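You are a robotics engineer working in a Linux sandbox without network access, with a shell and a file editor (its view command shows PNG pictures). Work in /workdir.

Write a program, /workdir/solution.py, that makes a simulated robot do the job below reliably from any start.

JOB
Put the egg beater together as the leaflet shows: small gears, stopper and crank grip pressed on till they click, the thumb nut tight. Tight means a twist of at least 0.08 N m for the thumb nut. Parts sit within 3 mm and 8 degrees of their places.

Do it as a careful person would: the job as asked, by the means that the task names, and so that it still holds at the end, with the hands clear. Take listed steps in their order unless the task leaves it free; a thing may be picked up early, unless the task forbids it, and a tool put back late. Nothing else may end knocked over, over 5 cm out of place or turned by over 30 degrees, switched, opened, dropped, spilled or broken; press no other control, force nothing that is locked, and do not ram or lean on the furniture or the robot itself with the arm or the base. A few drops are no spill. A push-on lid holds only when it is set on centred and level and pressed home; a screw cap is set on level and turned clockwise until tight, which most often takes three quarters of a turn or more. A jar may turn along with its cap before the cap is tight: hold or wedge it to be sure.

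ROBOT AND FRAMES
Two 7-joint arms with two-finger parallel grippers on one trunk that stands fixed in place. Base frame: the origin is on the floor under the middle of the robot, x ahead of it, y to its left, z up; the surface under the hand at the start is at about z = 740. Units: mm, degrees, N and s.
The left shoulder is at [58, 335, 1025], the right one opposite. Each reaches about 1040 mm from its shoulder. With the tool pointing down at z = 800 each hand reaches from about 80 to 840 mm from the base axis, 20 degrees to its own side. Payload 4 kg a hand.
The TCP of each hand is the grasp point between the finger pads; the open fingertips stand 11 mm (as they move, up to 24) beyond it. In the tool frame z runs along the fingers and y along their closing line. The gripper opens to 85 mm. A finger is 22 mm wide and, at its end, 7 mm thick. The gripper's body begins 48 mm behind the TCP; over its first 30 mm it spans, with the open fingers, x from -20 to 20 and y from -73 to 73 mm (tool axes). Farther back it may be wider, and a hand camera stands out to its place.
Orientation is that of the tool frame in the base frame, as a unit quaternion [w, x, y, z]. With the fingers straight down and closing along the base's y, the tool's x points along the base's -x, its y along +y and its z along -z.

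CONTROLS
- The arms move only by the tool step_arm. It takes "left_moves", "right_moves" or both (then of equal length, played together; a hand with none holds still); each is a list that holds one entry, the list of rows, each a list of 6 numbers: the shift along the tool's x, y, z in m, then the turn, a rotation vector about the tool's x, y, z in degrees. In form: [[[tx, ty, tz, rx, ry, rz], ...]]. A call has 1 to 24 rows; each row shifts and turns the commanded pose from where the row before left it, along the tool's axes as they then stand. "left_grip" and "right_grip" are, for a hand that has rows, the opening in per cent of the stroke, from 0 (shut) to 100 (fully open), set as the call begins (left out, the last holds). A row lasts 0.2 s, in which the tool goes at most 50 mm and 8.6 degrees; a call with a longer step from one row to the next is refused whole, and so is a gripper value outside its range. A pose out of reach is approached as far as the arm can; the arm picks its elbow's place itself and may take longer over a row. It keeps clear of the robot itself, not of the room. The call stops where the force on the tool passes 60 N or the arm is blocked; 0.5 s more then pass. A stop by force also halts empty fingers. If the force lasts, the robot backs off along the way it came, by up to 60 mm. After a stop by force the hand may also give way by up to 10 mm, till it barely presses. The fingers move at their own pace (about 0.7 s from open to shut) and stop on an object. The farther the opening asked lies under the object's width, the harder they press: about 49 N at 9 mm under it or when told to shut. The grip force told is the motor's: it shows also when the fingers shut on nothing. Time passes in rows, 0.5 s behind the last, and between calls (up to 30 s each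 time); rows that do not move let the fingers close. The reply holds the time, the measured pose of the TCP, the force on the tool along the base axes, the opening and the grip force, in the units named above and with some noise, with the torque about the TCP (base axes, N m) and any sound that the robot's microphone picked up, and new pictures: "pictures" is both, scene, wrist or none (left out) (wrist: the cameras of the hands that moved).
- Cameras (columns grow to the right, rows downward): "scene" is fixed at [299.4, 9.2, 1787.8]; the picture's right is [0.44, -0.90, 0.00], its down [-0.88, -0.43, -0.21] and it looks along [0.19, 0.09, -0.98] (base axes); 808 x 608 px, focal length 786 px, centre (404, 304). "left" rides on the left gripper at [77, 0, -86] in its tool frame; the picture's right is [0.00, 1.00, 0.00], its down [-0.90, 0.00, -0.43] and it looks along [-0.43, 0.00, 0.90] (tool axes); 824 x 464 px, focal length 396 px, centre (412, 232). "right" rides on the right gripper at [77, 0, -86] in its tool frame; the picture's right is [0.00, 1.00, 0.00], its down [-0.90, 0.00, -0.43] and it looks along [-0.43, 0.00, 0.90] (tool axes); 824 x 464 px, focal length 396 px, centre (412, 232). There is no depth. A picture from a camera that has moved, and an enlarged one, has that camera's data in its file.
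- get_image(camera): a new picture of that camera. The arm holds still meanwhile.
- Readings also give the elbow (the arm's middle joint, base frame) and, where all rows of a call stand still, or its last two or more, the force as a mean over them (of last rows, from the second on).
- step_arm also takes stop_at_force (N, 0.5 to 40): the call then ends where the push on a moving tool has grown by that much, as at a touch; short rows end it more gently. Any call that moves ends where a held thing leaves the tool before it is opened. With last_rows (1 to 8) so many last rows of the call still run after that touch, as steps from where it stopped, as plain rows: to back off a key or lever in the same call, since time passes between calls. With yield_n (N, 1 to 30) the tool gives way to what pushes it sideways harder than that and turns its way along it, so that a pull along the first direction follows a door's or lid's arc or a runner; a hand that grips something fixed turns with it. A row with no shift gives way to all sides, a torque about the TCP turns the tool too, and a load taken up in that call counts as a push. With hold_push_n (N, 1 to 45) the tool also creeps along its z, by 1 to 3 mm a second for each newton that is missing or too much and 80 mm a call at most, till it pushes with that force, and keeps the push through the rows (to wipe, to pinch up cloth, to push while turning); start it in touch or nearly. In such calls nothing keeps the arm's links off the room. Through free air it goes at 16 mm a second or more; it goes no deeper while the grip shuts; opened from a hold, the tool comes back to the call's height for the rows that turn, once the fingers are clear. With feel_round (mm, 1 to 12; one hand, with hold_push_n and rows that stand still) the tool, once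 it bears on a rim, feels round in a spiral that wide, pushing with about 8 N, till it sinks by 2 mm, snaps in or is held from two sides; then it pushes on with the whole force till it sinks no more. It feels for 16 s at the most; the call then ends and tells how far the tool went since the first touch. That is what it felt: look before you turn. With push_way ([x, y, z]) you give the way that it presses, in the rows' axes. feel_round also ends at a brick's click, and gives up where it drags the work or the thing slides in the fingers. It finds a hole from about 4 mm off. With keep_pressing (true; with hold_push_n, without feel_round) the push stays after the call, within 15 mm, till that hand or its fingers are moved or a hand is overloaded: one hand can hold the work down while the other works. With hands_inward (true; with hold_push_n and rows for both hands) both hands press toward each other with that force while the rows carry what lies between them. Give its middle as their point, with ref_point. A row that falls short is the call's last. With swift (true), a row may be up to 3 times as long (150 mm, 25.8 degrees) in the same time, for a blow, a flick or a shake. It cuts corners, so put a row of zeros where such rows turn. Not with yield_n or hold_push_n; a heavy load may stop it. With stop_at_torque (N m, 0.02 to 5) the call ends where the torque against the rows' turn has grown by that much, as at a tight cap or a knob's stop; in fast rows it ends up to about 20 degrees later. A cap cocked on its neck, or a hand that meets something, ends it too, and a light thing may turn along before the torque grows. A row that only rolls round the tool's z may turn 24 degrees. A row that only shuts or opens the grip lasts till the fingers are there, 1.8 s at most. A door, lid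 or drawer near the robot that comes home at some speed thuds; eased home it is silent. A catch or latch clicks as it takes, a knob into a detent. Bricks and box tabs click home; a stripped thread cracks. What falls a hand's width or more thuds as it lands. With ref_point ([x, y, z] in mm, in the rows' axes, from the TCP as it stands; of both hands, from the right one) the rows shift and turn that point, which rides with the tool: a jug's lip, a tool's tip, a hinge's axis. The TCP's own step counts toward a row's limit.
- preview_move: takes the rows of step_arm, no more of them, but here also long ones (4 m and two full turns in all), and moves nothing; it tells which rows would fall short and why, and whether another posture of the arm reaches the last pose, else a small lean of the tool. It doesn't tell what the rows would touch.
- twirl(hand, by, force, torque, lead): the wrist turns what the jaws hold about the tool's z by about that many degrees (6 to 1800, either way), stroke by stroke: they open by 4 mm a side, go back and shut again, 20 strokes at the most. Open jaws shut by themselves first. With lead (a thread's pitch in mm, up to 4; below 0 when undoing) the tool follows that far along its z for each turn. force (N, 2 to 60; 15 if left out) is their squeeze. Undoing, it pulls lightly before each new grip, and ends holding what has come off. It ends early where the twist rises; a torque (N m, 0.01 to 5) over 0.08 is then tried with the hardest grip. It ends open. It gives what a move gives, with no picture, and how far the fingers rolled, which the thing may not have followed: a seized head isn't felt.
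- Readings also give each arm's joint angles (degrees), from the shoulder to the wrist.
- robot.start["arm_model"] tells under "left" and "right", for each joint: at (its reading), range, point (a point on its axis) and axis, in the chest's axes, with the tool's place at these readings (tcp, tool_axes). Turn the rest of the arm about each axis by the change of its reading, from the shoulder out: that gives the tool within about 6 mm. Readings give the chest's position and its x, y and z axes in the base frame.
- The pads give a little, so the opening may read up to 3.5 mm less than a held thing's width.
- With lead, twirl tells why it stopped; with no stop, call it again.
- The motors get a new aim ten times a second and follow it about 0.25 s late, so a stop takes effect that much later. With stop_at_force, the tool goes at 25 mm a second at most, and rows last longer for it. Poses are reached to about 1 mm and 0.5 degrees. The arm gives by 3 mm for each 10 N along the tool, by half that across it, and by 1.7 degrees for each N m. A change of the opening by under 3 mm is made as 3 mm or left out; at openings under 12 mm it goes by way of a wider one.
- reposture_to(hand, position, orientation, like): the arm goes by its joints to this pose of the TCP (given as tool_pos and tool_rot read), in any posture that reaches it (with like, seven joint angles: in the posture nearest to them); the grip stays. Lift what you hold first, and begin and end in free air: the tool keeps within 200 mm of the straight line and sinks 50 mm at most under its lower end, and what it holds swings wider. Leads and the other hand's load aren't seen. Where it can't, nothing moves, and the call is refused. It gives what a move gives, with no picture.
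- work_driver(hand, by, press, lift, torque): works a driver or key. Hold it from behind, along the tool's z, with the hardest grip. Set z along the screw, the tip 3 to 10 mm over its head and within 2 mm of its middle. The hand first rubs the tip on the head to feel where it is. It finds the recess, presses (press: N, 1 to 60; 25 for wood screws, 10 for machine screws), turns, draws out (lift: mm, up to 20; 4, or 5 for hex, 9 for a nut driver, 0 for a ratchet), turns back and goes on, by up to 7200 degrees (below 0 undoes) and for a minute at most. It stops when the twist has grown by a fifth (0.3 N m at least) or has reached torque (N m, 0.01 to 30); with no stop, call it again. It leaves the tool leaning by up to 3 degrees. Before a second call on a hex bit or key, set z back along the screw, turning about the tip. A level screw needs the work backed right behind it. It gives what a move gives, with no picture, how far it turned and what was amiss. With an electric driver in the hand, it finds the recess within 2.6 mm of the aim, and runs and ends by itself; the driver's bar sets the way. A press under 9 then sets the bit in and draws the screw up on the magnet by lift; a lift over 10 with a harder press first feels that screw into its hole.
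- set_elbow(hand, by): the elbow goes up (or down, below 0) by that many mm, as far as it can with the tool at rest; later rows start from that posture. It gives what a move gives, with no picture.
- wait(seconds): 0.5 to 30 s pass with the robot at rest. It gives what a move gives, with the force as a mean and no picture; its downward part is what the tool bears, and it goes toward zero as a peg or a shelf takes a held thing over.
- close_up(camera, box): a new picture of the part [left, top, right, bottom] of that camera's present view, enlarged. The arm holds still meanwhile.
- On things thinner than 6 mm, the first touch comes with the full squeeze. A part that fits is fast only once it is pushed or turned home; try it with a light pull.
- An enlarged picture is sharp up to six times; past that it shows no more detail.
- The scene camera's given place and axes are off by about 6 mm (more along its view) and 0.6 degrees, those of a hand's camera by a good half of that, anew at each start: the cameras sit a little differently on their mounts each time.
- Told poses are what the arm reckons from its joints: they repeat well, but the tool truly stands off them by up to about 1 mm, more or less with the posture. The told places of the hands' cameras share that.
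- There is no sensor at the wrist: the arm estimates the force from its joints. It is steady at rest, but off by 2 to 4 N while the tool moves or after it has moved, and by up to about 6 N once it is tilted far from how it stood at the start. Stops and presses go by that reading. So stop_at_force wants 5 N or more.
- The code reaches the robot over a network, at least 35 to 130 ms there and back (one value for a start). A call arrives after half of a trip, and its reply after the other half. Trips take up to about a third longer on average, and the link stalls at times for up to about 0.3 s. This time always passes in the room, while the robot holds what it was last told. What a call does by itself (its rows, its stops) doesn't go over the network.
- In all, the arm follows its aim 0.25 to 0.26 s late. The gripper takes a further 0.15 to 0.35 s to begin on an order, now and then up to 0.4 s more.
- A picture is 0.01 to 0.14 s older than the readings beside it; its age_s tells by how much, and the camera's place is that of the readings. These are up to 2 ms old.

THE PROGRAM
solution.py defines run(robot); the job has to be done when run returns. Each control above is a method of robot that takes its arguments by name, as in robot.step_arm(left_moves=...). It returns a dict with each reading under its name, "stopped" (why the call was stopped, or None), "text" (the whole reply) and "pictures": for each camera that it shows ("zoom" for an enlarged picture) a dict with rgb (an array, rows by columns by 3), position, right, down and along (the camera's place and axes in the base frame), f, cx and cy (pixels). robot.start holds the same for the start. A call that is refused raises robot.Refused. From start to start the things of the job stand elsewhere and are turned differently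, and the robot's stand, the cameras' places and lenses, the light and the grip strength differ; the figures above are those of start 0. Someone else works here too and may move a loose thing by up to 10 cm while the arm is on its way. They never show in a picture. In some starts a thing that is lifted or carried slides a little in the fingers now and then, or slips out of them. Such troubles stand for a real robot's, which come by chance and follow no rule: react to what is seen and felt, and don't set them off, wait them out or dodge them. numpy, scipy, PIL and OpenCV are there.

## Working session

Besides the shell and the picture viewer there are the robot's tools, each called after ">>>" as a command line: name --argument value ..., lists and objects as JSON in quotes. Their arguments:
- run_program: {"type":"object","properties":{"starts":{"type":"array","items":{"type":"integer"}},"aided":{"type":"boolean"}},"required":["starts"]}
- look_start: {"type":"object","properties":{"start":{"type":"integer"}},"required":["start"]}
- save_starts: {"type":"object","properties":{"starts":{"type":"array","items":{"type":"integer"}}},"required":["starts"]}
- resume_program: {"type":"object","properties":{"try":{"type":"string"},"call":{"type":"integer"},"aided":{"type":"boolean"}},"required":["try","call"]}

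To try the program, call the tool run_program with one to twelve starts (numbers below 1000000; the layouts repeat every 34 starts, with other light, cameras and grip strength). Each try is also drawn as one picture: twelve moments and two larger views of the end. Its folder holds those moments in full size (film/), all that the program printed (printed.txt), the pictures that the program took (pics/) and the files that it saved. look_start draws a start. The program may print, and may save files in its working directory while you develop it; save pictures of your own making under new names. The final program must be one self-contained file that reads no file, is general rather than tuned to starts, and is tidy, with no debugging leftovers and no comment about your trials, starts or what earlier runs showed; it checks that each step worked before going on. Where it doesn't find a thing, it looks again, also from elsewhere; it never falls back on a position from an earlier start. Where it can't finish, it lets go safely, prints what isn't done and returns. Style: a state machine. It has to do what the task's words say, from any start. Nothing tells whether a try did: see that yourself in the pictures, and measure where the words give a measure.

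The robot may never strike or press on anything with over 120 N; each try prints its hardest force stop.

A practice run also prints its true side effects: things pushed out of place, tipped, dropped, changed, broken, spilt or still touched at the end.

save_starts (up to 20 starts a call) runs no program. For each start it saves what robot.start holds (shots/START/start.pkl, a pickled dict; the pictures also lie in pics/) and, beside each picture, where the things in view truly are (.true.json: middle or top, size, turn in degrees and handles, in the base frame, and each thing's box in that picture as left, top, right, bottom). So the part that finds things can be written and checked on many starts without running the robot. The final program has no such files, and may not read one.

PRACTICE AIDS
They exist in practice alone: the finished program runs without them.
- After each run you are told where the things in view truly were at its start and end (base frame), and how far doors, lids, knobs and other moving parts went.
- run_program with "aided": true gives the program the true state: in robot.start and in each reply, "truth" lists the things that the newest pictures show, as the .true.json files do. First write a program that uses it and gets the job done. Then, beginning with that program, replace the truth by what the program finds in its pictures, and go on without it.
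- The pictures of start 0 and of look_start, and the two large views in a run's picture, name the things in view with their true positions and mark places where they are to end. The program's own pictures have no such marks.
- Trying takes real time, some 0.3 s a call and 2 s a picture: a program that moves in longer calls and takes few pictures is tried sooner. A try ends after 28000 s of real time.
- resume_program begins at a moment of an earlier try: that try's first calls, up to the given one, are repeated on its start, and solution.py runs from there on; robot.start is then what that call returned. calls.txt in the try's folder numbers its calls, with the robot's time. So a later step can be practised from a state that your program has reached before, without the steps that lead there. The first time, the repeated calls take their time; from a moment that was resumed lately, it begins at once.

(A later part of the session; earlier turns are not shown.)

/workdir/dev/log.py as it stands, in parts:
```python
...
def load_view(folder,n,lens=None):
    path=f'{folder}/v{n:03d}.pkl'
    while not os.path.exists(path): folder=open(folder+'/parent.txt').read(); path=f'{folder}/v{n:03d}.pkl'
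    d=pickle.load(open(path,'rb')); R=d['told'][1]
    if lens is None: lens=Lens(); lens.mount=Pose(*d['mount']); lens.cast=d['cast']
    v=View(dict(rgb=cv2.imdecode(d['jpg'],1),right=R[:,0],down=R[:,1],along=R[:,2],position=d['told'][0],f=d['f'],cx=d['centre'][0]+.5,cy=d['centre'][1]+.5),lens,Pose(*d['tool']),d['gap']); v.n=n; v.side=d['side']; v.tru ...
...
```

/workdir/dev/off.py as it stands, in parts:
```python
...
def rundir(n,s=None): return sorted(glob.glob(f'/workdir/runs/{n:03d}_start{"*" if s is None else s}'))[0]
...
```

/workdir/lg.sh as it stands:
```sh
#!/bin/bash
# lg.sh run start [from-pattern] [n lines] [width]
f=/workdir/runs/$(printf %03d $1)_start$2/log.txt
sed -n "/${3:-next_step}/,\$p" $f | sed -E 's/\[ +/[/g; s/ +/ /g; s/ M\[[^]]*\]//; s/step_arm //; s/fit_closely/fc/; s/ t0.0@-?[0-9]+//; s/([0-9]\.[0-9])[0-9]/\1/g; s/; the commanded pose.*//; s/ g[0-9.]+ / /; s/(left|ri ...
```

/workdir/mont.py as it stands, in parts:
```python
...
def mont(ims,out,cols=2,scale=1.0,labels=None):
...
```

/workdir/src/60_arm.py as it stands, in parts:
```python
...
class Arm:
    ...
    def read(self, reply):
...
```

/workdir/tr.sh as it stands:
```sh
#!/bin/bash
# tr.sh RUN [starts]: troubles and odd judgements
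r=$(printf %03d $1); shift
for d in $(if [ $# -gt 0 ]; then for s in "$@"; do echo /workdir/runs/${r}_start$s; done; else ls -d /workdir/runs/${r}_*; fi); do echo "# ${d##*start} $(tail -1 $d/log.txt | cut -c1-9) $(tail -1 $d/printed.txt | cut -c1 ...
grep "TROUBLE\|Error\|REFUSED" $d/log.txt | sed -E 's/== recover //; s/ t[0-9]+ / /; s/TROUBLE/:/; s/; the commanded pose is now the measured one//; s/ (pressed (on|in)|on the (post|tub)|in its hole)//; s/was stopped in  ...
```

>>> run_program --starts '[9,12,13,14,19,20,21,22,24,27]' --aided true

```text
start 9: the program ran to its end; ended at 1373 s after 841 calls; force stops 0; side effects: none; picture: runs/030_start9/film.png
truly, at the start (base frame, mm): beater tub middle [525.0, 30.0, 788.0], turned -21.0 degrees; gear deck middle [605.0, 349.0, 774.0], turned -174.0 degrees; whisk head middle [708.0, -51.0, 761.0], turned 115.0 degrees; whisk head middle [506.0, -253.0, 767.0], turned -135.0 degrees; crank wheel middle [376.0, 308.0, 764.0], turned 68.0 degrees; steel collar middle [593.0, 240.0, 751.0], turned 138.0 degrees; small gear middle [400.0, -132.0, 754.0], turned -85.0 degrees; small gear middle [391.0, 83.0, 754.0], turned -49.0 degrees; thumb nut middle [322.0, -112.0, 752.0], turned 92.0 degrees; crank grip middle [544.0, -200.0, 758.0], turned -108.0 degrees; filler stopper middle [377.0, -63.0, 757.0], turned -30.0 degrees; egg beater board middle [501.0, 60.0, 744.0], turned -88.0 degrees; whisk stand middle [608.0, -172.0, 782.0], turned -88.0 degrees; egg beater leaflet middle [867.0, 16.0, 873.0], turned -86.0 degrees
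truly, at the end (base frame, mm): beater tub middle [528.0, 24.0, 788.0], turned -23.0 degrees; gear deck middle [528.0, 24.0, 848.0], turned 156.0 degrees; whisk head middle [487.0, 41.0, 810.0], turned 119.0 degrees; whisk head middle [568.0, 7.0, 810.0], turned 109.0 degrees; crank wheel middle [512.0, 31.0, 854.0], turned 156.0 degrees; steel collar middle [529.0, 24.0, 860.0], turned 22.0 degrees; small gear middle [568.0, 7.0, 843.0], turned 82.0 degrees; small gear middle [487.0, 41.0, 843.0], turned -39.0 degrees; thumb nut middle [528.0, 24.0, 873.0], turned -117.0 degrees; crank grip middle [476.0, 48.0, 874.0], turned 152.0 degrees; filler stopper middle [481.0, 89.0, 837.0], turned -135.0 degrees; red napkin middle [556.0, -522.0, 756.0], its own corners [[517.0, -550.0, 741.0], [461.0, -485.0, 741.0], [537.0, -426.0, 750.0], [666.0, -612.0, 741.0]], 27% lying open; egg bread half middle [380.0, -715.0, 748.0], turned -86.0 degrees; egg bread half middle [468.0, -715.0, 748.0], turned -93.0 degrees; egg carrier middle [575.0, 625.0, 770.0], turned -90.0 degrees; egg bread half middle [556.0, -715.0, 748.0], turned -88.0 degrees
The egg beater is put together.

start 12: the program ran to its end; ended at 1410 s after 832 calls; force stops 0; side effects: none; picture: runs/030_start12/film.png
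truly, at the start (base frame, mm): beater tub middle [578.0, -44.0, 788.0], turned -90.0 degrees; gear deck middle [656.0, 147.0, 774.0], turned -4.0 degrees; whisk head middle [749.0, -48.0, 759.0], turned -47.0 degrees; whisk head middle [435.0, -150.0, 767.0], turned 96.0 degrees; crank wheel middle [507.0, 284.0, 764.0], turned 5.0 degrees; steel collar middle [401.0, 207.0, 751.0], turned 156.0 degrees; small gear middle [498.0, -302.0, 754.0], turned -133.0 degrees; small gear middle [495.0, -246.0, 754.0], turned -13.0 degrees; thumb nut middle [367.0, 101.0, 753.0], turned 118.0 degrees; crank grip middle [487.0, -32.0, 758.0], turned 108.0 degrees; filler stopper middle [691.0, -117.0, 757.0], turned 152.0 degrees; whisk stand middle [649.0, -279.0, 782.0], turned -90.0 degrees; egg beater board middle [548.0, -44.0, 744.0], turned -90.0 degrees; egg beater leaflet middle [873.0, 113.0, 873.0], turned -87.0 degrees
truly, at the end (base frame, mm): beater tub middle [583.0, -40.0, 788.0], turned -91.0 degrees; gear deck middle [584.0, -40.0, 848.0], turned -91.0 degrees; whisk head middle [585.0, 5.0, 810.0], turned -42.0 degrees; whisk head middle [583.0, -84.0, 810.0], turned 153.0 degrees; crank wheel middle [583.0, -57.0, 854.0], turned -93.0 degrees; steel collar middle [584.0, -39.0, 860.0], turned 18.0 degrees; small gear middle [585.0, 5.0, 843.0], turned 135.0 degrees; small gear middle [583.0, -84.0, 843.0], turned -107.0 degrees; thumb nut middle [584.0, -40.0, 873.0], turned -94.0 degrees; crank grip middle [581.0, -97.0, 874.0], turned 131.0 degrees; filler stopper middle [542.0, -108.0, 837.0], turned -40.0 degrees; egg bread half middle [430.0, -715.0, 748.0], turned -86.0 degrees; red napkin middle [606.0, -522.0, 756.0], its own corners [[567.0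, -550.0, 741.0], [511.0, -485.0, 741.0], [587.0, -426.0, 750.0], [716.0, -612.0, 741.0]], 27% lying open; egg bread half middle [518.0, -715.0, 748.0], turned -93.0 degrees; egg carrier middle [625.0, 625.0, 770.0], turned -90.0 degrees; egg bread half middle [606.0, -715.0, 748.0], turned -88.0 degrees
The egg beater is put together.

start 13: the program ran to its end; ended at 1400 s after 816 calls; force stops 0; side effects: none; picture: runs/030_start13/film.png
truly, at the start (base frame, mm): beater tub middle [544.0, 117.0, 788.0], turned 89.0 degrees; gear deck middle [640.0, 325.0, 774.0], turned -54.0 degrees; whisk head middle [750.0, -144.0, 765.0], turned -99.0 degrees; whisk head middle [735.0, -325.0, 759.0], turned -38.0 degrees; crank wheel middle [427.0, 242.0, 764.0], turned -70.0 degrees; steel collar middle [445.0, 101.0, 751.0], turned 25.0 degrees; small gear middle [385.0, 106.0, 753.0], turned 173.0 degrees; small gear middle [692.0, 132.0, 754.0], turned -55.0 degrees; thumb nut middle [720.0, 78.0, 756.0], turned -125.0 degrees; crank grip middle [494.0, -139.0, 758.0], turned -46.0 degrees; filler stopper middle [455.0, -215.0, 757.0], turned 146.0 degrees; egg beater board middle [559.0, 66.0, 744.0], turned -90.0 degrees; whisk stand middle [657.0, -170.0, 782.0], turned -90.0 degrees
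truly, at the end (base frame, mm): beater tub middle [547.0, 117.0, 788.0], turned 88.0 degrees; gear deck middle [547.0, 117.0, 848.0], turned 87.0 degrees; whisk head middle [548.0, 160.0, 810.0], turned -144.0 degrees; whisk head middle [545.0, 72.0, 810.0], turned 51.0 degrees; crank wheel middle [548.0, 134.0, 854.0], turned 86.0 degrees; steel collar middle [547.0, 116.0, 860.0], turned -173.0 degrees; small gear middle [545.0, 72.0, 843.0], turned 48.0 degrees; small gear middle [548.0, 160.0, 843.0], turned -108.0 degrees; thumb nut middle [547.0, 117.0, 873.0], turned 165.0 degrees; crank grip middle [551.0, 174.0, 874.0], turned 130.0 degrees; filler stopper middle [590.0, 184.0, 837.0], turned -159.0 degrees; egg bread half middle [430.0, -665.0, 748.0], turned -86.0 degrees; egg bread half middle [518.0, -665.0, 748.0], turned -93.0 degrees; red napkin middle [606.0, -472.0, 756.0], its own corners [[567.0, -500.0, 741.0], [511.0, -435.0, 741.0], [587.0, -376.0, 750.0], [716.0, -562.0, 741.0]], 27% lying open; egg bread half middle [606.0, -665.0, 748.0], turned -88.0 degrees; egg carrier middle [625.0, 675.0, 770.0], turned -90.0 degrees
The egg beater is put together.

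start 14: the program ran to its end; ended at 1252 s after 761 calls; force stops 0; side effects: none; picture: runs/030_start14/film.png
truly, at the start (base frame, mm): beater tub middle [576.0, -186.0, 788.0], turned -88.0 degrees; gear deck middle [639.0, 88.0, 774.0], turned -71.0 degrees; whisk head middle [723.0, -294.0, 763.0], turned 46.0 degrees; whisk head middle [766.0, -450.0, 759.0], turned 42.0 degrees; crank wheel middle [437.0, 51.0, 764.0], turned 90.0 degrees; steel collar middle [436.0, -379.0, 751.0], turned 64.0 degrees; small gear middle [514.0, -19.0, 754.0], turned -168.0 degrees; small gear middle [469.0, -154.0, 754.0], turned -126.0 degrees; thumb nut middle [523.0, -315.0, 756.0], turned 95.0 degrees; crank grip middle [397.0, -205.0, 758.0], turned 115.0 degrees; filler stopper middle [440.0, -450.0, 757.0], turned 94.0 degrees; egg beater board middle [546.0, -187.0, 744.0], turned -88.0 degrees; whisk stand middle [653.0, -419.0, 782.0], turned -88.0 degrees; egg beater leaflet middle [874.0, -49.0, 873.0], turned -87.0 degrees
truly, at the end (base frame, mm): beater tub middle [575.0, -185.0, 788.0], turned -89.0 degrees; gear deck middle [575.0, -185.0, 848.0], turned -90.0 degrees; whisk head middle [575.0, -228.0, 810.0], turned -163.0 degrees; whisk head middle [574.0, -142.0, 810.0], turned -83.0 degrees; crank wheel middle [575.0, -202.0, 854.0], turned -89.0 degrees; steel collar middle [575.0, -184.0, 860.0], turned -91.0 degrees; small gear middle [574.0, -142.0, 843.0], turned 103.0 degrees; small gear middle [575.0, -228.0, 843.0], turned -13.0 degrees; thumb nut middle [575.0, -185.0, 873.0], turned -78.0 degrees; crank grip middle [576.0, -242.0, 874.0], turned 77.0 degrees; filler stopper middle [536.0, -254.0, 837.0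], turned 105.0 degrees; egg carrier middle [625.0, 475.0, 770.0], turned -90.0 degrees; whisk stand middle [653.0, -419.0, 782.0], turned -88.0 degrees; red napkin middle [606.0, -672.0, 756.0], its own corners [[567.0, -700.0, 741.0], [511.0, -634.0, 741.0], [587.0, -576.0, 750.0], [716.0, -762.0, 741.0]], 27% lying open
The egg beater is put together.

start 19: the program ran to its end; ended at 1816 s after 1059 calls; force stops 0; side effects: none; picture: runs/030_start19/film.png
truly, at the start (base frame, mm): beater tub middle [514.0, 2.0, 788.0], turned 35.0 degrees; gear deck middle [643.0, 318.0, 773.0], turned -7.0 degrees; whisk head middle [526.0, -285.0, 767.0], turned -109.0 degrees; whisk head middle [370.0, -188.0, 763.0], turned -51.0 degrees; crank wheel middle [394.0, 277.0, 764.0], turned -23.0 degrees; steel collar middle [490.0, 181.0, 751.0], turned 49.0 degrees; small gear middle [425.0, -262.0, 754.0], turned -76.0 degrees; small gear middle [651.0, 19.0, 754.0], turned -157.0 degrees; thumb nut middle [673.0, 105.0, 756.0], turned 130.0 degrees; crank grip middle [446.0, -218.0, 758.0], turned -105.0 degrees; filler stopper middle [680.0, -364.0, 757.0], turned -65.0 degrees; whisk stand middle [634.0, -248.0, 782.0], turned -90.0 degrees; egg beater board middle [534.0, -13.0, 744.0], turned -90.0 degrees; red napkin middle [556.0, -522.0, 756.0], its own corners [[517.0, -550.0, 741.0], [461.0, -485.0, 741.0], [537.0, -426.0, 750.0], [666.0, -612.0, 741.0]], 27% lying open
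truly, at the end (base frame, mm): beater tub middle [521.0, 2.0, 788.0], turned 35.0 degrees; gear deck middle [520.0, 2.0, 848.0], turned 34.0 degrees; whisk head middle [557.0, 26.0, 810.0], turned 167.0 degrees; whisk head middle [484.0, -23.0, 810.0], turned -173.0 degrees; crank wheel middle [535.0, 12.0, 854.0], turned 35.0 degrees; steel collar middle [520.0, 2.0, 860.0], turned 140.0 degrees; small gear middle [484.0, -23.0, 843.0], turned -42.0 degrees; small gear middle [557.0, 26.0, 843.0], turned 50.0 degrees; thumb nut middle [520.0, 2.0, 873.0], turned 164.0 degrees; crank grip middle [567.0, 34.0, 874.0], turned -165.0 degrees; filler stopper middle [600.0, 8.0, 837.0], turned -39.0 degrees; red napkin middle [556.0, -522.0, 756.0], its own corners [[517.0, -550.0, 741.0], [461.0, -485.0, 741.0], [537.0, -426.0, 750.0], [666.0, -612.0, 741.0]], 27% lying open; egg bread half middle [380.0, -715.0, 748.0], turned -86.0 degrees; egg bread half middle [468.0, -715.0, 748.0], turned -93.0 degrees; egg carrier middle [575.0, 625.0, 770.0], turned -90.0 degrees; egg bread half middle [556.0, -715.0, 748.0], turned -88.0 degrees
The egg beater is put together.

start 20: the program ran to its end; ended at 1349 s after 815 calls; force stops 0; side effects: none; picture: runs/030_start20/film.png
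truly, at the start (base frame, mm): beater tub middle [650.0, -134.0, 788.0], turned -57.0 degrees; gear deck middle [654.0, 164.0, 774.0], turned 51.0 degrees; whisk head middle [524.0, -437.0, 767.0], turned -67.0 degrees; whisk head middle [766.0, -375.0, 759.0], turned -43.0 degrees; crank wheel middle [464.0, -19.0, 764.0], turned -162.0 degrees; steel collar middle [513.0, 253.0, 751.0], turned -178.0 degrees; small gear middle [379.0, -92.0, 751.0], turned -77.0 degrees; small gear middle [507.0, -175.0, 754.0], turned 91.0 degrees; thumb nut middle [469.0, -407.0, 756.0], turned 144.0 degrees; crank grip middle [546.0, -4.0, 758.0], turned 175.0 degrees; filler stopper middle [524.0, -351.0, 757.0], turned 79.0 degrees; red napkin middle [606.0, -622.0, 756.0], its own corners [[567.0, -650.0, 741.0], [511.0, -585.0, 741.0], [587.0, -526.0, 750.0], [716.0, -712.0, 741.0]], 27% lying open; whisk stand middle [661.0, -345.0, 782.0], turned -90.0 degrees; egg beater board middle [560.0, -110.0, 744.0], turned -90.0 degrees; egg bread half middle [430.0, -815.0, 748.0], turned -86.0 degrees; egg bread half middle [518.0, -815.0, 748.0], turned -93.0 degrees
truly, at the end (base frame, mm): beater tub middle [623.0, -121.0, 788.0], turned -59.0 degrees; gear deck middle [622.0, -120.0, 848.0], turned -59.0 degrees; whisk head middle [600.0, -82.0, 810.0], turned 95.0 degrees; whisk head middle [644.0, -158.0, 810.0], turned -18.0 degrees; crank wheel middle [631.0, -136.0, 854.0], turned -61.0 degrees; steel collar middle [622.0, -120.0, 860.0], turned 39.0 degrees; small gear middle [600.0, -82.0, 843.0], turned 16.0 degrees; small gear middle [644.0, -158.0, 843.0], turned 44.0 degrees; thumb nut middle [622.0, -120.0, 873.0], turned 86.0 degrees; crank grip middle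 [650.0, -171.0, 874.0], turned 147.0 degrees; filler stopper middle [623.0, -200.0, 837.0], turned 110.0 degrees; red napkin middle [606.0, -622.0, 756.0], its own corners [[567.0, -650.0, 741.0], [511.0, -585.0, 741.0], [587.0, -526.0, 750.0], [716.0, -712.0, 741.0]], 27% lying open; egg carrier middle [625.0, 525.0, 770.0], turned -90.0 degrees; egg bread half middle [430.0, -815.0, 748.0], turned -86.0 degrees; whisk stand middle [661.0, -344.0, 782.0], turned -90.0 degrees
The egg beater is put together.

start 21: the program ran to its end; ended at 1609 s after 1002 calls; force stops 0; side effects: none; picture: runs/030_start21/film.png
truly, at the start (base frame, mm): beater tub middle [586.0, 26.0, 788.0], turned 170.0 degrees; gear deck middle [607.0, 194.0, 774.0], turned -91.0 degrees; whisk head middle [448.0, -18.0, 767.0], turned 79.0 degrees; whisk head middle [408.0, -122.0, 767.0], turned 140.0 degrees; crank wheel middle [489.0, 207.0, 764.0], turned -89.0 degrees; steel collar middle [375.0, 212.0, 751.0], turned -131.0 degrees; small gear middle [373.0, -257.0, 754.0], turned -138.0 degrees; small gear middle [424.0, -346.0, 754.0], turned 72.0 degrees; thumb nut middle [344.0, 120.0, 754.0], turned -147.0 degrees; crank grip middle [406.0, 75.0, 758.0], turned 87.0 degrees; filler stopper middle [545.0, -217.0, 757.0], turned 73.0 degrees; whisk stand middle [611.0, -276.0, 782.0], turned -91.0 degrees; egg beater board middle [516.0, -39.0, 744.0], turned -91.0 degrees; egg beater leaflet middle [861.0, -33.0, 873.0], turned -87.0 degrees; egg carrier middle [575.0, 575.0, 770.0], turned -90.0 degrees
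truly, at the end (base frame, mm): beater tub middle [606.0, -44.0, 788.0], turned 178.0 degrees; gear deck middle [606.0, -43.0, 848.0], turned -3.0 degrees; whisk head middle [650.0, -46.0, 810.0], turned 169.0 degrees; whisk head middle [561.0, -41.0, 810.0], turned 168.0 degrees; crank wheel middle [624.0, -44.0, 854.0], turned -3.0 degrees; steel collar middle [606.0, -43.0, 860.0], turned -71.0 degrees; small gear middle [650.0, -46.0, 843.0], turned 41.0 degrees; small gear middle [561.0, -41.0, 843.0], turned 72.0 degrees; thumb nut middle [606.0, -43.0, 873.0], turned 11.0 degrees; crank grip middle [581.0, 140.0, 765.0], turned -159.0 degrees; filler stopper middle [673.0, -87.0, 837.0], turned -138.0 degrees; red napkin middle [556.0, -572.0, 756.0], its own corners [[517.0, -600.0, 741.0], [461.0, -535.0, 741.0], [537.0, -476.0, 750.0], [666.0, -662.0, 741.0]], 27% lying open; egg carrier middle [575.0, 575.0, 770.0], turned -90.0 degrees; egg bread half middle [380.0, -765.0, 748.0], turned -86.0 degrees; egg bread half middle [468.0, -765.0, 748.0], turned -93.0 degrees; egg bread half middle [556.0, -765.0, 748.0], turned -88.0 degrees
Not done: crank grip pressed on. The last trouble: too many tries have failed.

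start 22: the program ran to its end; ended at 1280 s after 758 calls; force stops 0; side effects: none; picture: runs/030_start22/film.png
truly, at the start (base frame, mm): beater tub middle [641.0, 41.0, 788.0], turned -88.0 degrees; gear deck middle [638.0, 377.0, 774.0], turned -1.0 degrees; whisk head middle [748.0, 97.0, 767.0], turned 37.0 degrees; whisk head middle [651.0, -416.0, 759.0], turned 40.0 degrees; crank wheel middle [472.0, 377.0, 764.0], turned 124.0 degrees; steel collar middle [439.0, 5.0, 750.0], turned -31.0 degrees; small gear middle [749.0, -329.0, 752.0], turned 162.0 degrees; small gear middle [764.0, -76.0, 754.0], turned 139.0 degrees; thumb nut middle [510.0, 110.0, 756.0], turned -115.0 degrees; crank grip middle [510.0, -98.0, 758.0], turned 97.0 degrees; filler stopper middle [459.0, -164.0, 757.0], turned 20.0 degrees; whisk stand middle [717.0, -192.0, 782.0], turned -88.0 degrees; egg beater board middle [611.0, 40.0, 744.0], turned -88.0 degrees; red napkin middle [656.0, -522.0, 756.0], its own corners [[617.0, -550.0, 741.0], [560.0, -485.0, 741.0], [631.0, -428.0, 750.0], [766.0, -612.0, 741.0]], 27% lying open
truly, at the end (base frame, mm): beater tub middle [641.0, 41.0, 788.0], turned -88.0 degrees; gear deck middle [641.0, 41.0, 848.0], turned 92.0 degrees; whisk head middle [640.0, 85.0, 810.0], turned 81.0 degrees; whisk head middle [641.0, -2.0, 810.0], turned 36.0 degrees; crank wheel middle [472.0, 377.0, 764.0], turned 124.0 degrees; steel collar middle [439.0, 5.0, 750.0], turned -31.0 degrees; small gear middle [749.0, -329.0, 752.0], turned 162.0 degrees; small gear middle [764.0, -76.0, 754.0], turned 139.0 degrees; thumb nut middle [510.0, 110.0, 756.0], turned -115.0 degrees; crank grip middle [510.0, -98.0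, 758.0], turned 97.0 degrees; filler stopper middle [459.0, -164.0, 757.0], turned 20.0 degrees; egg bread half middle [480.0, -715.0, 748.0], turned -86.0 degrees; red napkin middle [655.0, -522.0, 755.0], its own corners [[617.0, -550.0, 741.0], [561.0, -485.0, 741.0], [615.0, -442.0, 746.0], [766.0, -611.0, 741.0]], 27% lying open; egg carrier middle [675.0, 625.0, 770.0], turned -90.0 degrees
Not done: second whisk in its hole; first small gear pressed on; second small gear pressed on; stopper pressed in; crank wheel on the post; collar on the post; thumb nut tight; crank grip pressed on. The last trouble: no loose whisk is to be seen.

start 24: the program ran to its end; ended at 1417 s after 853 calls; force stops 0; side effects: none; picture: runs/030_start24/film.png
truly, at the start (base frame, mm): beater tub middle [543.0, -3.0, 788.0], turned -140.0 degrees; gear deck middle [582.0, 268.0, 774.0], turned 179.0 degrees; whisk head middle [550.0, -310.0, 767.0], turned 70.0 degrees; whisk head middle [474.0, -117.0, 767.0], turned 178.0 degrees; crank wheel middle [388.0, 363.0, 764.0], turned 144.0 degrees; steel collar middle [686.0, -34.0, 750.0], turned -18.0 degrees; small gear middle [626.0, -326.0, 754.0], turned -35.0 degrees; small gear middle [356.0, -51.0, 754.0], turned 131.0 degrees; thumb nut middle [406.0, 227.0, 756.0], turned -17.0 degrees; crank grip middle [346.0, -201.0, 758.0], turned -180.0 degrees; filler stopper middle [363.0, 48.0, 757.0], turned -178.0 degrees; whisk stand middle [609.0, -206.0, 782.0], turned -91.0 degrees; egg beater board middle [514.0, 31.0, 744.0], turned -91.0 degrees
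truly, at the end (base frame, mm): beater tub middle [547.0, -6.0, 788.0], turned -141.0 degrees; gear deck middle [547.0, -6.0, 848.0], turned 38.0 degrees; whisk head middle [513.0, -34.0, 810.0], turned 81.0 degrees; whisk head middle [580.0, 21.0, 810.0], turned -84.0 degrees; crank wheel middle [560.0, 5.0, 854.0], turned 40.0 degrees; steel collar middle [546.0, -7.0, 860.0], turned 54.0 degrees; small gear middle [513.0, -34.0, 843.0], turned -68.0 degrees; small gear middle [580.0, 21.0, 843.0], turned 178.0 degrees; thumb nut middle [547.0, -6.0, 873.0], turned -107.0 degrees; crank grip middle [590.0, 31.0, 874.0], turned -106.0 degrees; filler stopper middle [625.0, 5.0, 837.0], turned 158.0 degrees; egg bread half middle [380.0, -665.0, 748.0], turned -86.0 degrees; red napkin middle [556.0, -472.0, 756.0], its own corners [[517.0, -500.0, 741.0], [461.0, -435.0, 741.0], [537.0, -376.0, 750.0], [666.0, -562.0, 741.0]], 27% lying open; egg bread half middle [468.0, -665.0, 748.0], turned -93.0 degrees; egg bread half middle [556.0, -665.0, 748.0], turned -88.0 degrees; egg carrier middle [575.0, 675.0, 770.0], turned -90.0 degrees
The egg beater is put together.

start 27: the program ran to its end; ended at 1296 s after 789 calls; force stops 0; side effects: none; picture: runs/030_start27/film.png
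truly, at the start (base frame, mm): beater tub middle [626.0, -63.0, 788.0], turned 87.0 degrees; gear deck middle [661.0, 256.0, 774.0], turned 20.0 degrees; whisk head middle [624.0, -282.0, 767.0], turned -107.0 degrees; whisk head middle [777.0, -93.0, 765.0], turned -145.0 degrees; crank wheel middle [476.0, 268.0, 764.0], turned -172.0 degrees; steel collar middle [418.0, -16.0, 743.0], turned 154.0 degrees; small gear middle [463.0, 74.0, 754.0], turned -86.0 degrees; small gear middle [760.0, 9.0, 754.0], turned -140.0 degrees; thumb nut middle [588.0, 126.0, 756.0], turned 91.0 degrees; crank grip middle [408.0, -209.0, 750.0], turned -158.0 degrees; filler stopper middle [496.0, -199.0, 757.0], turned 83.0 degrees; whisk stand middle [710.0, -278.0, 782.0], turned -90.0 degrees; egg beater board middle [610.0, -43.0, 744.0], turned -90.0 degrees; red napkin middle [656.0, -522.0, 756.0], its own corners [[617.0, -550.0, 741.0], [561.0, -485.0, 741.0], [637.0, -426.0, 750.0], [766.0, -612.0, 741.0]], 27% lying open
truly, at the end (base frame, mm): beater tub middle [628.0, -62.0, 788.0], turned 87.0 degrees; gear deck middle [629.0, -61.0, 848.0], turned -93.0 degrees; whisk head middle [632.0, -17.0, 810.0], turned -23.0 degrees; whisk head middle [627.0, -105.0, 810.0], turned 85.0 degrees; crank wheel middle [628.0, -79.0, 854.0], turned -92.0 degrees; steel collar middle [629.0, -61.0, 860.0], turned -179.0 degrees; small gear middle [632.0, -17.0, 843.0], turned -47.0 degrees; small gear middle [627.0, -105.0, 843.0], turned -107.0 degrees; thumb nut middle [629.0, -61.0, 873.0], turned 39.0 degrees; crank grip middle [627.0, -119.0, 874.0], turned -173.0 degrees; filler stopper middle [585.0, -128.0, 837.0], turned 78.0 degrees; egg bread half middle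 [480.0, -715.0, 748.0], turned -86.0 degrees; red napkin middle [656.0, -522.0, 756.0], its own corners [[617.0, -550.0, 741.0], [561.0, -485.0, 741.0], [637.0, -426.0, 750.0], [766.0, -612.0, 741.0]], 27% lying open; egg bread half middle [568.0, -715.0, 748.0], turned -93.0 degrees; egg carrier middle [675.0, 625.0, 770.0], turned -90.0 degrees
The egg beater is put together.
```

```bash
cd /workdir; N=12 ./tr.sh 30; grep -a -c "set_crank" runs/030_*/log.txt
```

```text
# 12 real 2436 The egg beater is put together.
# 13 real 2491 The egg beater is put together.
@177 first whisk : the right arm stop 5 (right hand): the held thing left the tool at carry:2343 travel:1248 go:1162
# 14 real 2322 The egg beater is put together.
# 19 real 3155 The egg beater is put together.
@630 collar : the collar is not where it was at pick:2259
@679 collar : the collar is not where it was at locate:2220
# 20 real 2460 The egg beater is put together.
@143 deck : the tub is not where it was at sight_tub:2246
# 21 real 2876 Not done: crank grip pressed on. The last trouble: too many 
@269 deck : the deck does not go into its place at set_down:2383
@992 crank grip : too many tries have failed at align:2354 count_setback:2543
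# 22 real 1963 Not done: second whisk in its hole; first small gear pressed
@214 second whisk : the whisk has slipped out of the fingers at set_down:2373 lower:2307 require_hold:2285
@311 second whisk : no loose whisk is to be seen at search_seat:2214
@398 second whisk : no loose whisk is to be seen at search_seat:2214
@490 second whisk : no loose whisk is to be seen at search_seat:2214
@576 second whisk : no loose whisk is to be seen at search_seat:2214
@673 second whisk : no loose whisk is to be seen at search_seat:2214
@754 second whisk : no loose whisk is to be seen at search_seat:2214
# 24 real 2522 The egg beater is put together.
# 27 real 2285 The egg beater is put together.
   #57 reposture_to REFUSED it found no way there; nothing moved
# 9 real 2536 The egg beater is put together.
   #58 reposture_to REFUSED it found no way there; nothing moved
   #347 reposture_to REFUSED it found no way there; nothing moved
runs/030_start12/log.txt:0
runs/030_start13/log.txt:0
runs/030_start14/log.txt:0
runs/030_start19/log.txt:0
runs/030_start20/log.txt:0
runs/030_start21/log.txt:0
runs/030_start22/log.txt:0
runs/030_start24/log.txt:0
runs/030_start27/log.txt:0
runs/030_start9/log.txt:0
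```

```bash
cd /workdir; ./lg.sh 30 22 '== pick.*second whisk' 48 190
```

```text
== pick @198 t821 second whisk in its hole right cost 6.1 w8L70 relay False way [0. 0. 1.] tool-tilt 14
 #200 r {'g': 21.2} -> [682.7 -456.7 825.3] F[1.1 -1.1 -1.9] gap 18.0 
 fc whisk v49 f3 [668. -430.6 763.5] t78.9@-40 y37.6 d[-0.1 -0.0 0.0] a0.0 ok 0.7
 #203 r {'stop_at_f': 9.0} -> [681.8 -445.9 781.1] F[0.8 -2.1 0.4] gap 18.0 
 #204 r {'g': 0.0} -> [681.9 -445.9 781.3] F[0.6 -1.9 0.3] gap 7.7 
== align @208 t852 second whisk in its hole 
 fit_held whisk v50 [642.9 -3.3 902.7] t3.5@-162 y46.9 d[-0.1 0.1 -0.9] a3.4 ok 0.8
 fc deck v51 f3 [640.5 42.5 833. ] y91.7 d[-0.5 2.3 0. ] a0.5 ok 0.9
 fit deck v51 f4 [640.3 42.4 833.2] y91.7 d[-0.1 -0.1 0.2] a0.0 ok 0.9
 height 65.6
 #214 r {'stop_at_f': 8.0} -> [629.1 -2.1 867.5] F[1.2 -2.1 4.3] gap 0.0 
== recover @214 t866 second whisk in its hole TROUBLE the whisk has slipped out of the fingers at set_down:2373 lower:2307 require_hold:2285
 #215 r {'g': 11.8} -> [628.3 -2.6 865.1] F[1.6 -1.5 0.7] gap 10.1 
== look_afresh @216 t869 second whisk in its hole 
 find_large deck plate 1.0 [640.4 40.8 833.2] y92.1
 fc deck v52,53 f3 [640.4 40.7 833. ] y92.1 d[0.0 -0.1 0. ] a0.0 ok 0.7
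 fit deck v52,53 f4 [640.4 40.7 833.6] y92.1 d[-0.0 0.0 0.6] a0.0 ok 0.7
 still_shows crank wheel True
 still_shows crank grip True
 still_shows small gear True
 still_shows stopper True
 still_shows thumb nut True
 still_shows collar True
== take_stock @245 t901 second whisk in its hole 
 find_large mat 0.9 [610.8 39.4 740. ] y1.7
 fit leaflet v54,55,56,57 f3 [830.7 24.5 740. ] y2.5 d[0.4 0.8 0. ] a0.1 ok 0.8
 fit whisk stand v54,55,56,57 f3 [717.4 -191.8 748. ] y91.4 d[0.1 0.1 0. ] a0.0 ok 0.9
 find_parts whisk []
 find_parts whisk [('[378.7 -99.9 787.9] t38.9@88 y1.4', 0.4)]
 recognise whisk v66,67 0.0 [392.6 -139.6 757.2 ] t80.6@-91 y-0.2
 find_parts whisk [('[616.6 454.3 767.8] t77.9@-95 y-3.4', 0.3)]
 recognise whisk v74,75 0.0 [584.3 467.7 764.9] t81.9@176 y38.9
== search_seat @303 t1036 second whisk in its hole 
 recognise whisk v76,77 0.0 None
== recover @311 t1049 second whisk in its hole TROUBLE no loose whisk is to be seen at search_seat:2214
== look_afresh @313 t1051 second whisk in its hole 
 find_large deck plate 1.0 [640.3 40.4 833.6] y92.1
 fc deck v78,79 f3 [640.4 40.5 833. ] y92.1 d[0.0 0.0 0. ] a0.0 ok 0.7
 fit deck v78,79 f4 [640.4 40.4 833.2] y92.1 d[-0.0 -0.0 0.2] a0.0 ok 0.7
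 still_shows crank wheel True
 still_shows crank grip True
 still_shows small gear True
 still_shows stopper True
 still_shows thumb nut True
 still_shows collar True
== take_stock @341 t1095 second whisk in its hole 
 find_large mat 0.9 [611.4 40.1 740. ] y1.6
 fit leaflet v80,81,82,83 f3 [830.2 23.6 740. ] y2.4 d[-0.4 -0.9 0. ] a0.1 ok 1.0
```

```bash
cd /workdir; ./lg.sh 30 21 '== judge.*thumb nut.*tight True' 70 190 | grep -v "^ #"; echo; ./lg.sh 30 21 '== sight_tub' 300 190 | grep -v "^ #\|^ height" | head -30
```

```text
== judge @872 t2609 thumb nut tight offset [0.2 0.5] tilt 1.2 engaged False tight True
== review @872 t2609 thumb nut tight 
== locate @872 t2609 crank grip pressed on 
 recognise crank grip v117,118 0.9 [421.2 80.9 756.7] t84.7@-163 y-53.3
== pick @880 t2620 crank grip pressed on right cost 4.2 w23L60 relay False way [0. 0. 1.] tool-tilt 25
 fc crank grip v119 f3 [420.7 81.4 756.8] t84.7@-163 y-53.3 d[-0.4 0.5 -0.0] a0.0 ok 1.0
== align @895 t2644 crank grip pressed on 
 fit_held crank grip v120 [661.7 -44.8 875.2] t1.1@176 y152.7 d[-1.3 0.5 -2.1] a1.1 ok 0.9
 fc deck v121 f3 [605.1 -43.2 833. ] y-2.7 d[0. 0. 0.] a0.0 ok 0.0
 fit deck v121 f4 [605.1 -43.2 833. ] y-2.7 d[0. 0. 0.] a0.0 ok 0.0
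 find_large deck plate 1.0 [604.9 -43.8 832.8] y-2.7
 fc deck v122,123 f3 [604.9 -43.8 833. ] y-2.8 d[-0.0 0.0 0. ] a0.0 ok 1.0
 fit deck v122,123 f4 [604.8 -43.8 833.4] y-2.8 d[-0.0 -0.0 0.4] a0.0 ok 1.0
== align @911 t2679 crank grip pressed on 
 fit_held crank grip v124 [663.3 -46.4 880.2] t0.4@-150 y133.7 d[-0.0 -0.1 -0.5] a0.2 ok 0.9
 fc deck v125 f3 [609.1 -41.9 833. ] y-3.4 d[4.2 1.9 0. ] a0.7 ok 0.3
 fit deck v125 f4 [609.1 -42.1 832.9] y-3.3 d[-0.0 -0.2 -0.0] a0.1 ok 0.3
 find_large deck plate 1.0 [604.9 -43.9 833.4] y-2.8
 fc deck v126,127 f3 [604.9 -43.9 833. ] y-2.8 d[0.0 0.0 0. ] a0.0 ok 1.0
 fit deck v126,127 f4 [604.9 -43.9 833.4] y-2.8 d[-0.0 -0. 0.4] a0.0 ok 1.0
== align @927 t2716 crank grip pressed on 
 fit_held crank grip v128 [664.0 -47.9 878.4] t0.4@31 y130.9 d[-0.2 -0.6 0.2 ] a0.1 ok 0.9
 fc deck v129 f3 [608.8 -42.6 833. ] y-3.2 d[3.8 1.3 0. ] a0.4 ok 0.3
 fit deck v129 f4 [607.9 -41.3 836.0] y-2.9 d[-0.8 1.2 3.0] a0.3 ok 0.3
 find_large deck plate 1.0 [605. -44.0 833.4] y-2.8
 fc deck v130,131 f3 [605.0 -44. 833. ] y-2.8 d[0.0 0.0 0. ] a0.0 ok 1.0
 fit deck v130,131 f4 [604.9 -44.0 833.5] y-2.8 d[-0.0 -0.0 0.5] a0.0 ok 1.0
== align @943 t2751 crank grip pressed on 
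 fit_held crank grip v132 [665.9 -47.3 881.9 ] t0.3@-94 y132.1 d[-0.2 0.6 0.3 ] a0.2 ok 0.9
 fc deck v133 f3 [604.9 -44.0 833. ] y-2.8 d[0. 0. 0.] a0.0 ok 0.0
 fit deck v133 f4 [604.9 -44.0 833. ] y-2.8 d[0. 0. 0.] a0.0 ok 0.0
 find_large deck plate 1.0 [604.8 -43.9 833.5] y-2.8
 fc deck v134,135 f3 [604.8 -43.9 833. ] y-2.8 d[0. 0.0 0. ] a0.0 ok 1.0
 fit deck v134,135 f4 [604.7 -43.9 833.8] y-2.8 d[-0.0 -0.0 0.8] a0.0 ok 1.0
== align @958 t2782 crank grip pressed on 
 fit_held crank grip v136 [662.8 -45.7 881.2] t0.3@-37 y133.1 d[0.1 0.3 0.2] a0.1 ok 0.9
 fc deck v137 f3 [608.8 -41.4 833. ] y-3.8 d[4.1 2.4 0. ] a1.0 ok 0.3
 fit deck v137 f4 [609.9 -42.7 829.3] y-4.3 d[1.0 -1.3 -3.6] a0.4 ok 0.3
 find_large deck plate 0.9 [604.9 -43.5 833.8] y-2.8
 fc deck v138,139 f3 [605.0 -43.4 833. ] y-2.9 d[0.0 0.1 0. ] a0.1 ok 0.8
 fit deck v138,139 f4 [604.8 -43.5 833.8] y-2.8 d[-0.1 -0.1 0.8] a0.1 ok 0.9
== align @975 t2826 crank grip pressed on 
 fit_held crank grip v140 [662.5 -46.9 880.7] t0.2@-13 y132.7 d[-0.1 0.1 -0.0] a0.2 ok 0.9
 fc deck v141 f3 [604.8 -43.5 833. ] y-2.8 d[0. 0. 0.] a0.0 ok 0.0
 fit deck v141 f4 [604.8 -43.5 833. ] y-2.8 d[0. 0. 0.] a0.0 ok 0.0
 find_large deck plate 1.0 [604.8 -43.9 833.8] y-2.8
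 fc deck v142,143 f3 [604.8 -43.9 833. ] y-2.8 d[0.0 0.0 0. ] a0.0 ok 1.0
 fit deck v142,143 f4 [604.8 -43.9 833.5] y-2.8 d[-0.0 -0.0 0.5] a0.0 ok 1.0
== align @990 t2857 crank grip pressed on 
 fit_held crank grip v144 [662.4 -47.7 876.7] t0.3@82 y132.4 d[0.2 -0.3 -0.1] a0.0 ok 0.9
 fc deck v145 f3 [604.8 -43.9 833. ] y-2.8 d[0. 0. 0.] a0.0 ok 0.0
 fit deck v145 f4 [604.8 -43.9 833. ] y-2.8 d[0. 0. 0.] a0.0 ok 0.0
== recover @992 t2859 crank grip pressed on TROUBLE too many tries have failed at align:2354 count_setback:2543
== lay_down @992 t2859 crank grip pressed on 
 fit_held crank grip v146 [580.0 140.2 772.7] y-165.3 d[0.0 0.8 -0.1] a0.1 ok 0.9
 height -0.3
== finish @1000 t2873 crank grip pressed on 
real 2876.467694473267

== sight_tub @101 t606 deck on the tub 
 fc tub v29 f3 [585.5 26.3 748. ] y170.2 d[0.3 -0.1 0. ] a0.2 ok 0.8
== pick @104 t610 deck on the tub left cost 0.1 w14L0 relay False way [0. 0. 1.] tool-tilt 0
 fc deck v30 f3 [606.3 193.4 759.4 ] y-91.4 d[-0.1 0.1 -0.0] a0.1 ok 0.9
== align @113 t624 deck on the tub 
 fit_held deck v31 [584.9 26.1 847.9 ] t0.7@-142 y-10.0 d[-0.2 0.2 -0.3 ] a0.3 ok 0.9
== align @168 t768 deck on the tub 
 fit_held deck v32 [586.0 26.2 849.3] t0.2@127 y-7.8 d[0.0 -0.4 0.2] a0.2 ok 0.8
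== align @223 t916 deck on the tub 
 fit_held deck v33 [585.4 25.9 849.4] t0.6@46 y-9.5 d[-0.0 0.0 -0.0] a0.4 ok 0.9
== recover @269 t1077 deck on the tub TROUBLE the deck does not go into its place at set_down:2383
== lay_down @269 t1077 deck on the tub 
 fit_held deck v34 [640.7 228.6 784.7] t0.2@35 y0.3 d[0.1 0.1 0.5] a0.4 ok 0.9
== look_afresh @277 t1104 deck on the tub 
 still_shows crank wheel True
 still_shows whisk True
 still_shows crank grip True
 still_shows small gear True
 still_shows stopper True
 still_shows thumb nut True
 still_shows collar True
== take_stock @297 t1133 deck on the tub 
 find_large mat 0.9 [515.5 -39.4 740. ] y-1.3
 fit leaflet v35,36,37,38 f3 [764.1 -38.4 740. ] y3.0 d[-0.5 -0.1 0. ] a0.0 ok 1.0
 fit whisk stand v35,36,37,38 f3 [610.3 -276.3 748. ] y88.6 d[0.1 -0.2 0. ] a0.1 ok 0.9
 find_large deck 0.9 [642.2 227.5 759. ] y0.3
 fit tub v35,36,37,38 f3 [583.8 28.3 748. ] y170.2 d[-1.7 1.9 0. ] a0.0 ok 0.1
 find_large tub 0.8 [602.4 -45.2 748. ] y-1.0
== locate @297 t1141 deck on the tub 
 fc deck v41,42 f4 [642.4 227.2 759.0] y0.2 d[0.1 -0.3 0.0] a0.1 ok 0.9
```

```bash
cd /workdir; cat > /tmp/a.py <<'E'
exec(open('/workdir/dev/off.py').read())
d=rundir(30,21)
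V=[load_view(d,n) for n in (29,31,121,125)]
for n in (29,30,31,32,33):
    v=load_view(d,n); print(v.n,[(t['name'],t['centre'],t.get('yaw')) for t in v.truth if any(k in t['name'] for k in ('tub','deck'))])
d=rundir(30,22)
V+=[load_view(d,n) for n in (51,52)]
for v in V[-2:]+[load_view(d,76)]: print(v.n,[(t['name'],t['centre'],t.get('yaw'),t.get('tilt')) for t in v.truth if any(k in t['name'] for k in ('whisk h','deck'))])
mont([v.rgb for v in V],'/workdir/v/a.png',2,0.8,[v.n for v in V])
E
python3 /tmp/a.py; sed -n '/== align @113/,/== align @168/p' runs/030_start21/log.txt | sed -E 's/ +/ /g; s/\[ /[/g; s/ M\[[^]]*\]//'| cut -c1-150 | uniq | head -16; grep -a -n "recognise whisk" runs/030_start22/log.txt | tail -12 | cut -c1-120
```

```text
29 [('beater tub', [586.0, 26.0, 788.0], 170.0), ('gear deck', [607.0, 194.0, 774.0], -91.0)]
30 [('beater tub', [602.0, -44.0, 788.0], 180.0), ('gear deck', [607.0, 194.0, 774.0], -91.0)]
31 [('beater tub', [602.0, -44.0, 788.0], 180.0), ('gear deck', [586.0, 26.0, 863.0], -10.0)]
32 [('beater tub', [602.0, -44.0, 788.0], 180.0), ('gear deck', [587.0, 27.0, 865.0], -8.0)]
33 [('beater tub', [603.0, -45.0, 788.0], 179.0), ('gear deck', [586.0, 27.0, 865.0], -10.0)]
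51 [('gear deck', [641.0, 41.0, 848.0], 92.0, 0), ('whisk head', [640.0, 85.0, 810.0], 81.0, 0), ('whisk head', [645.0, -5.0, 881.0], 36.0, 3)]
52 [('gear deck', [641.0, 41.0, 848.0], 92.0, 0), ('whisk head', [640.0, 85.0, 810.0], 81.0, 0), ('whisk head', [641.0, -2.0, 810.0], 36.0, 0)]
76 [('gear deck', [641.0, 41.0, 848.0], 92.0, 0), ('whisk head', [640.0, 85.0, 810.0], 81.0, 0), ('whisk head', [641.0, -2.0, 810.0], 36.0, 0)]
== align @113 t624 deck on the tub 
 fit_held deck v31 [584.98 26.12 847.9 ] t0.7@-142 y-10.0 d[-0.28 0.28 -0.3 ] a0.3 ok 0.95
== set_down @117 t629 deck on the tub 
 height 10.30
 #121 step_arm l {'stop_at_f': 8.0} -> [587. 27.4 871.7] F[-0.1 0.3 -1.5] gap 14.0 g42.9 TOUCH 
 height 5.70
 #122 step_arm l {'stop_at_f': 8.0} -> [586.7 26.6 871.9] F[-1.2 -0.2 1.2] gap 14.0 g42.6 TOUCH 
 height 5.90
 #123 step_arm l {'stop_at_f': 12.0} -> [586.9 26.7 871.6] F[-0.2 0.2 1.2] gap 14.0 g43.3 TOUCH 
 height 5.60
 height 7.72
 #128 step_arm l {'stop_at_f': 8.0} -> [589.6 27.9 871.4] F[-0.7 -0.2 0.2] gap 14.0 g42.7 TOUCH 
 height 5.40
 #129 step_arm l {'stop_at_f': 8.0} -> [589.5 28.3 871.6] F[-1.3 1. 1.2] gap 14.0 g42.7 TOUCH 
 height 5.60
 #130 step_arm l {'stop_at_f': 12.0} -> [589.9 28.1 871.6] F[-0.2 0.3 2. ] gap 14.0 g42.9 TOUCH 
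133:   recognise whisk v76,77 0.00 None
152:   recognise whisk v92,93 0.13 [285.59 224.4  798.87] t27.9@179 y0.2
156:   recognise whisk v100,101 0.00 None
174:   recognise whisk v110,111 0.11 [ 399.92 -318.65  761.97] t86.8@-0 y8.1
176:   recognise whisk v118,119 0.03 [629.78 444.31 759.52] t102.2@-91 y-1.1
180:   recognise whisk v126,127 0.00 None
199:   recognise whisk v142,143 0.08 [606.81 466.91 758.26] t89.2@174 y80.6
203:   recognise whisk v150,151 0.00 None
222:   recognise whisk v166,167 0.07 [ 379.43 -140.67  761.29] t76.0@-115 y-16.8
224:   recognise whisk v174,175 0.08 [614.89 468.09 765.32] t83.9@177 y51.9
227:   recognise whisk v176,177 0.00 None
249:   recognise whisk v198,199 0.00 None
```

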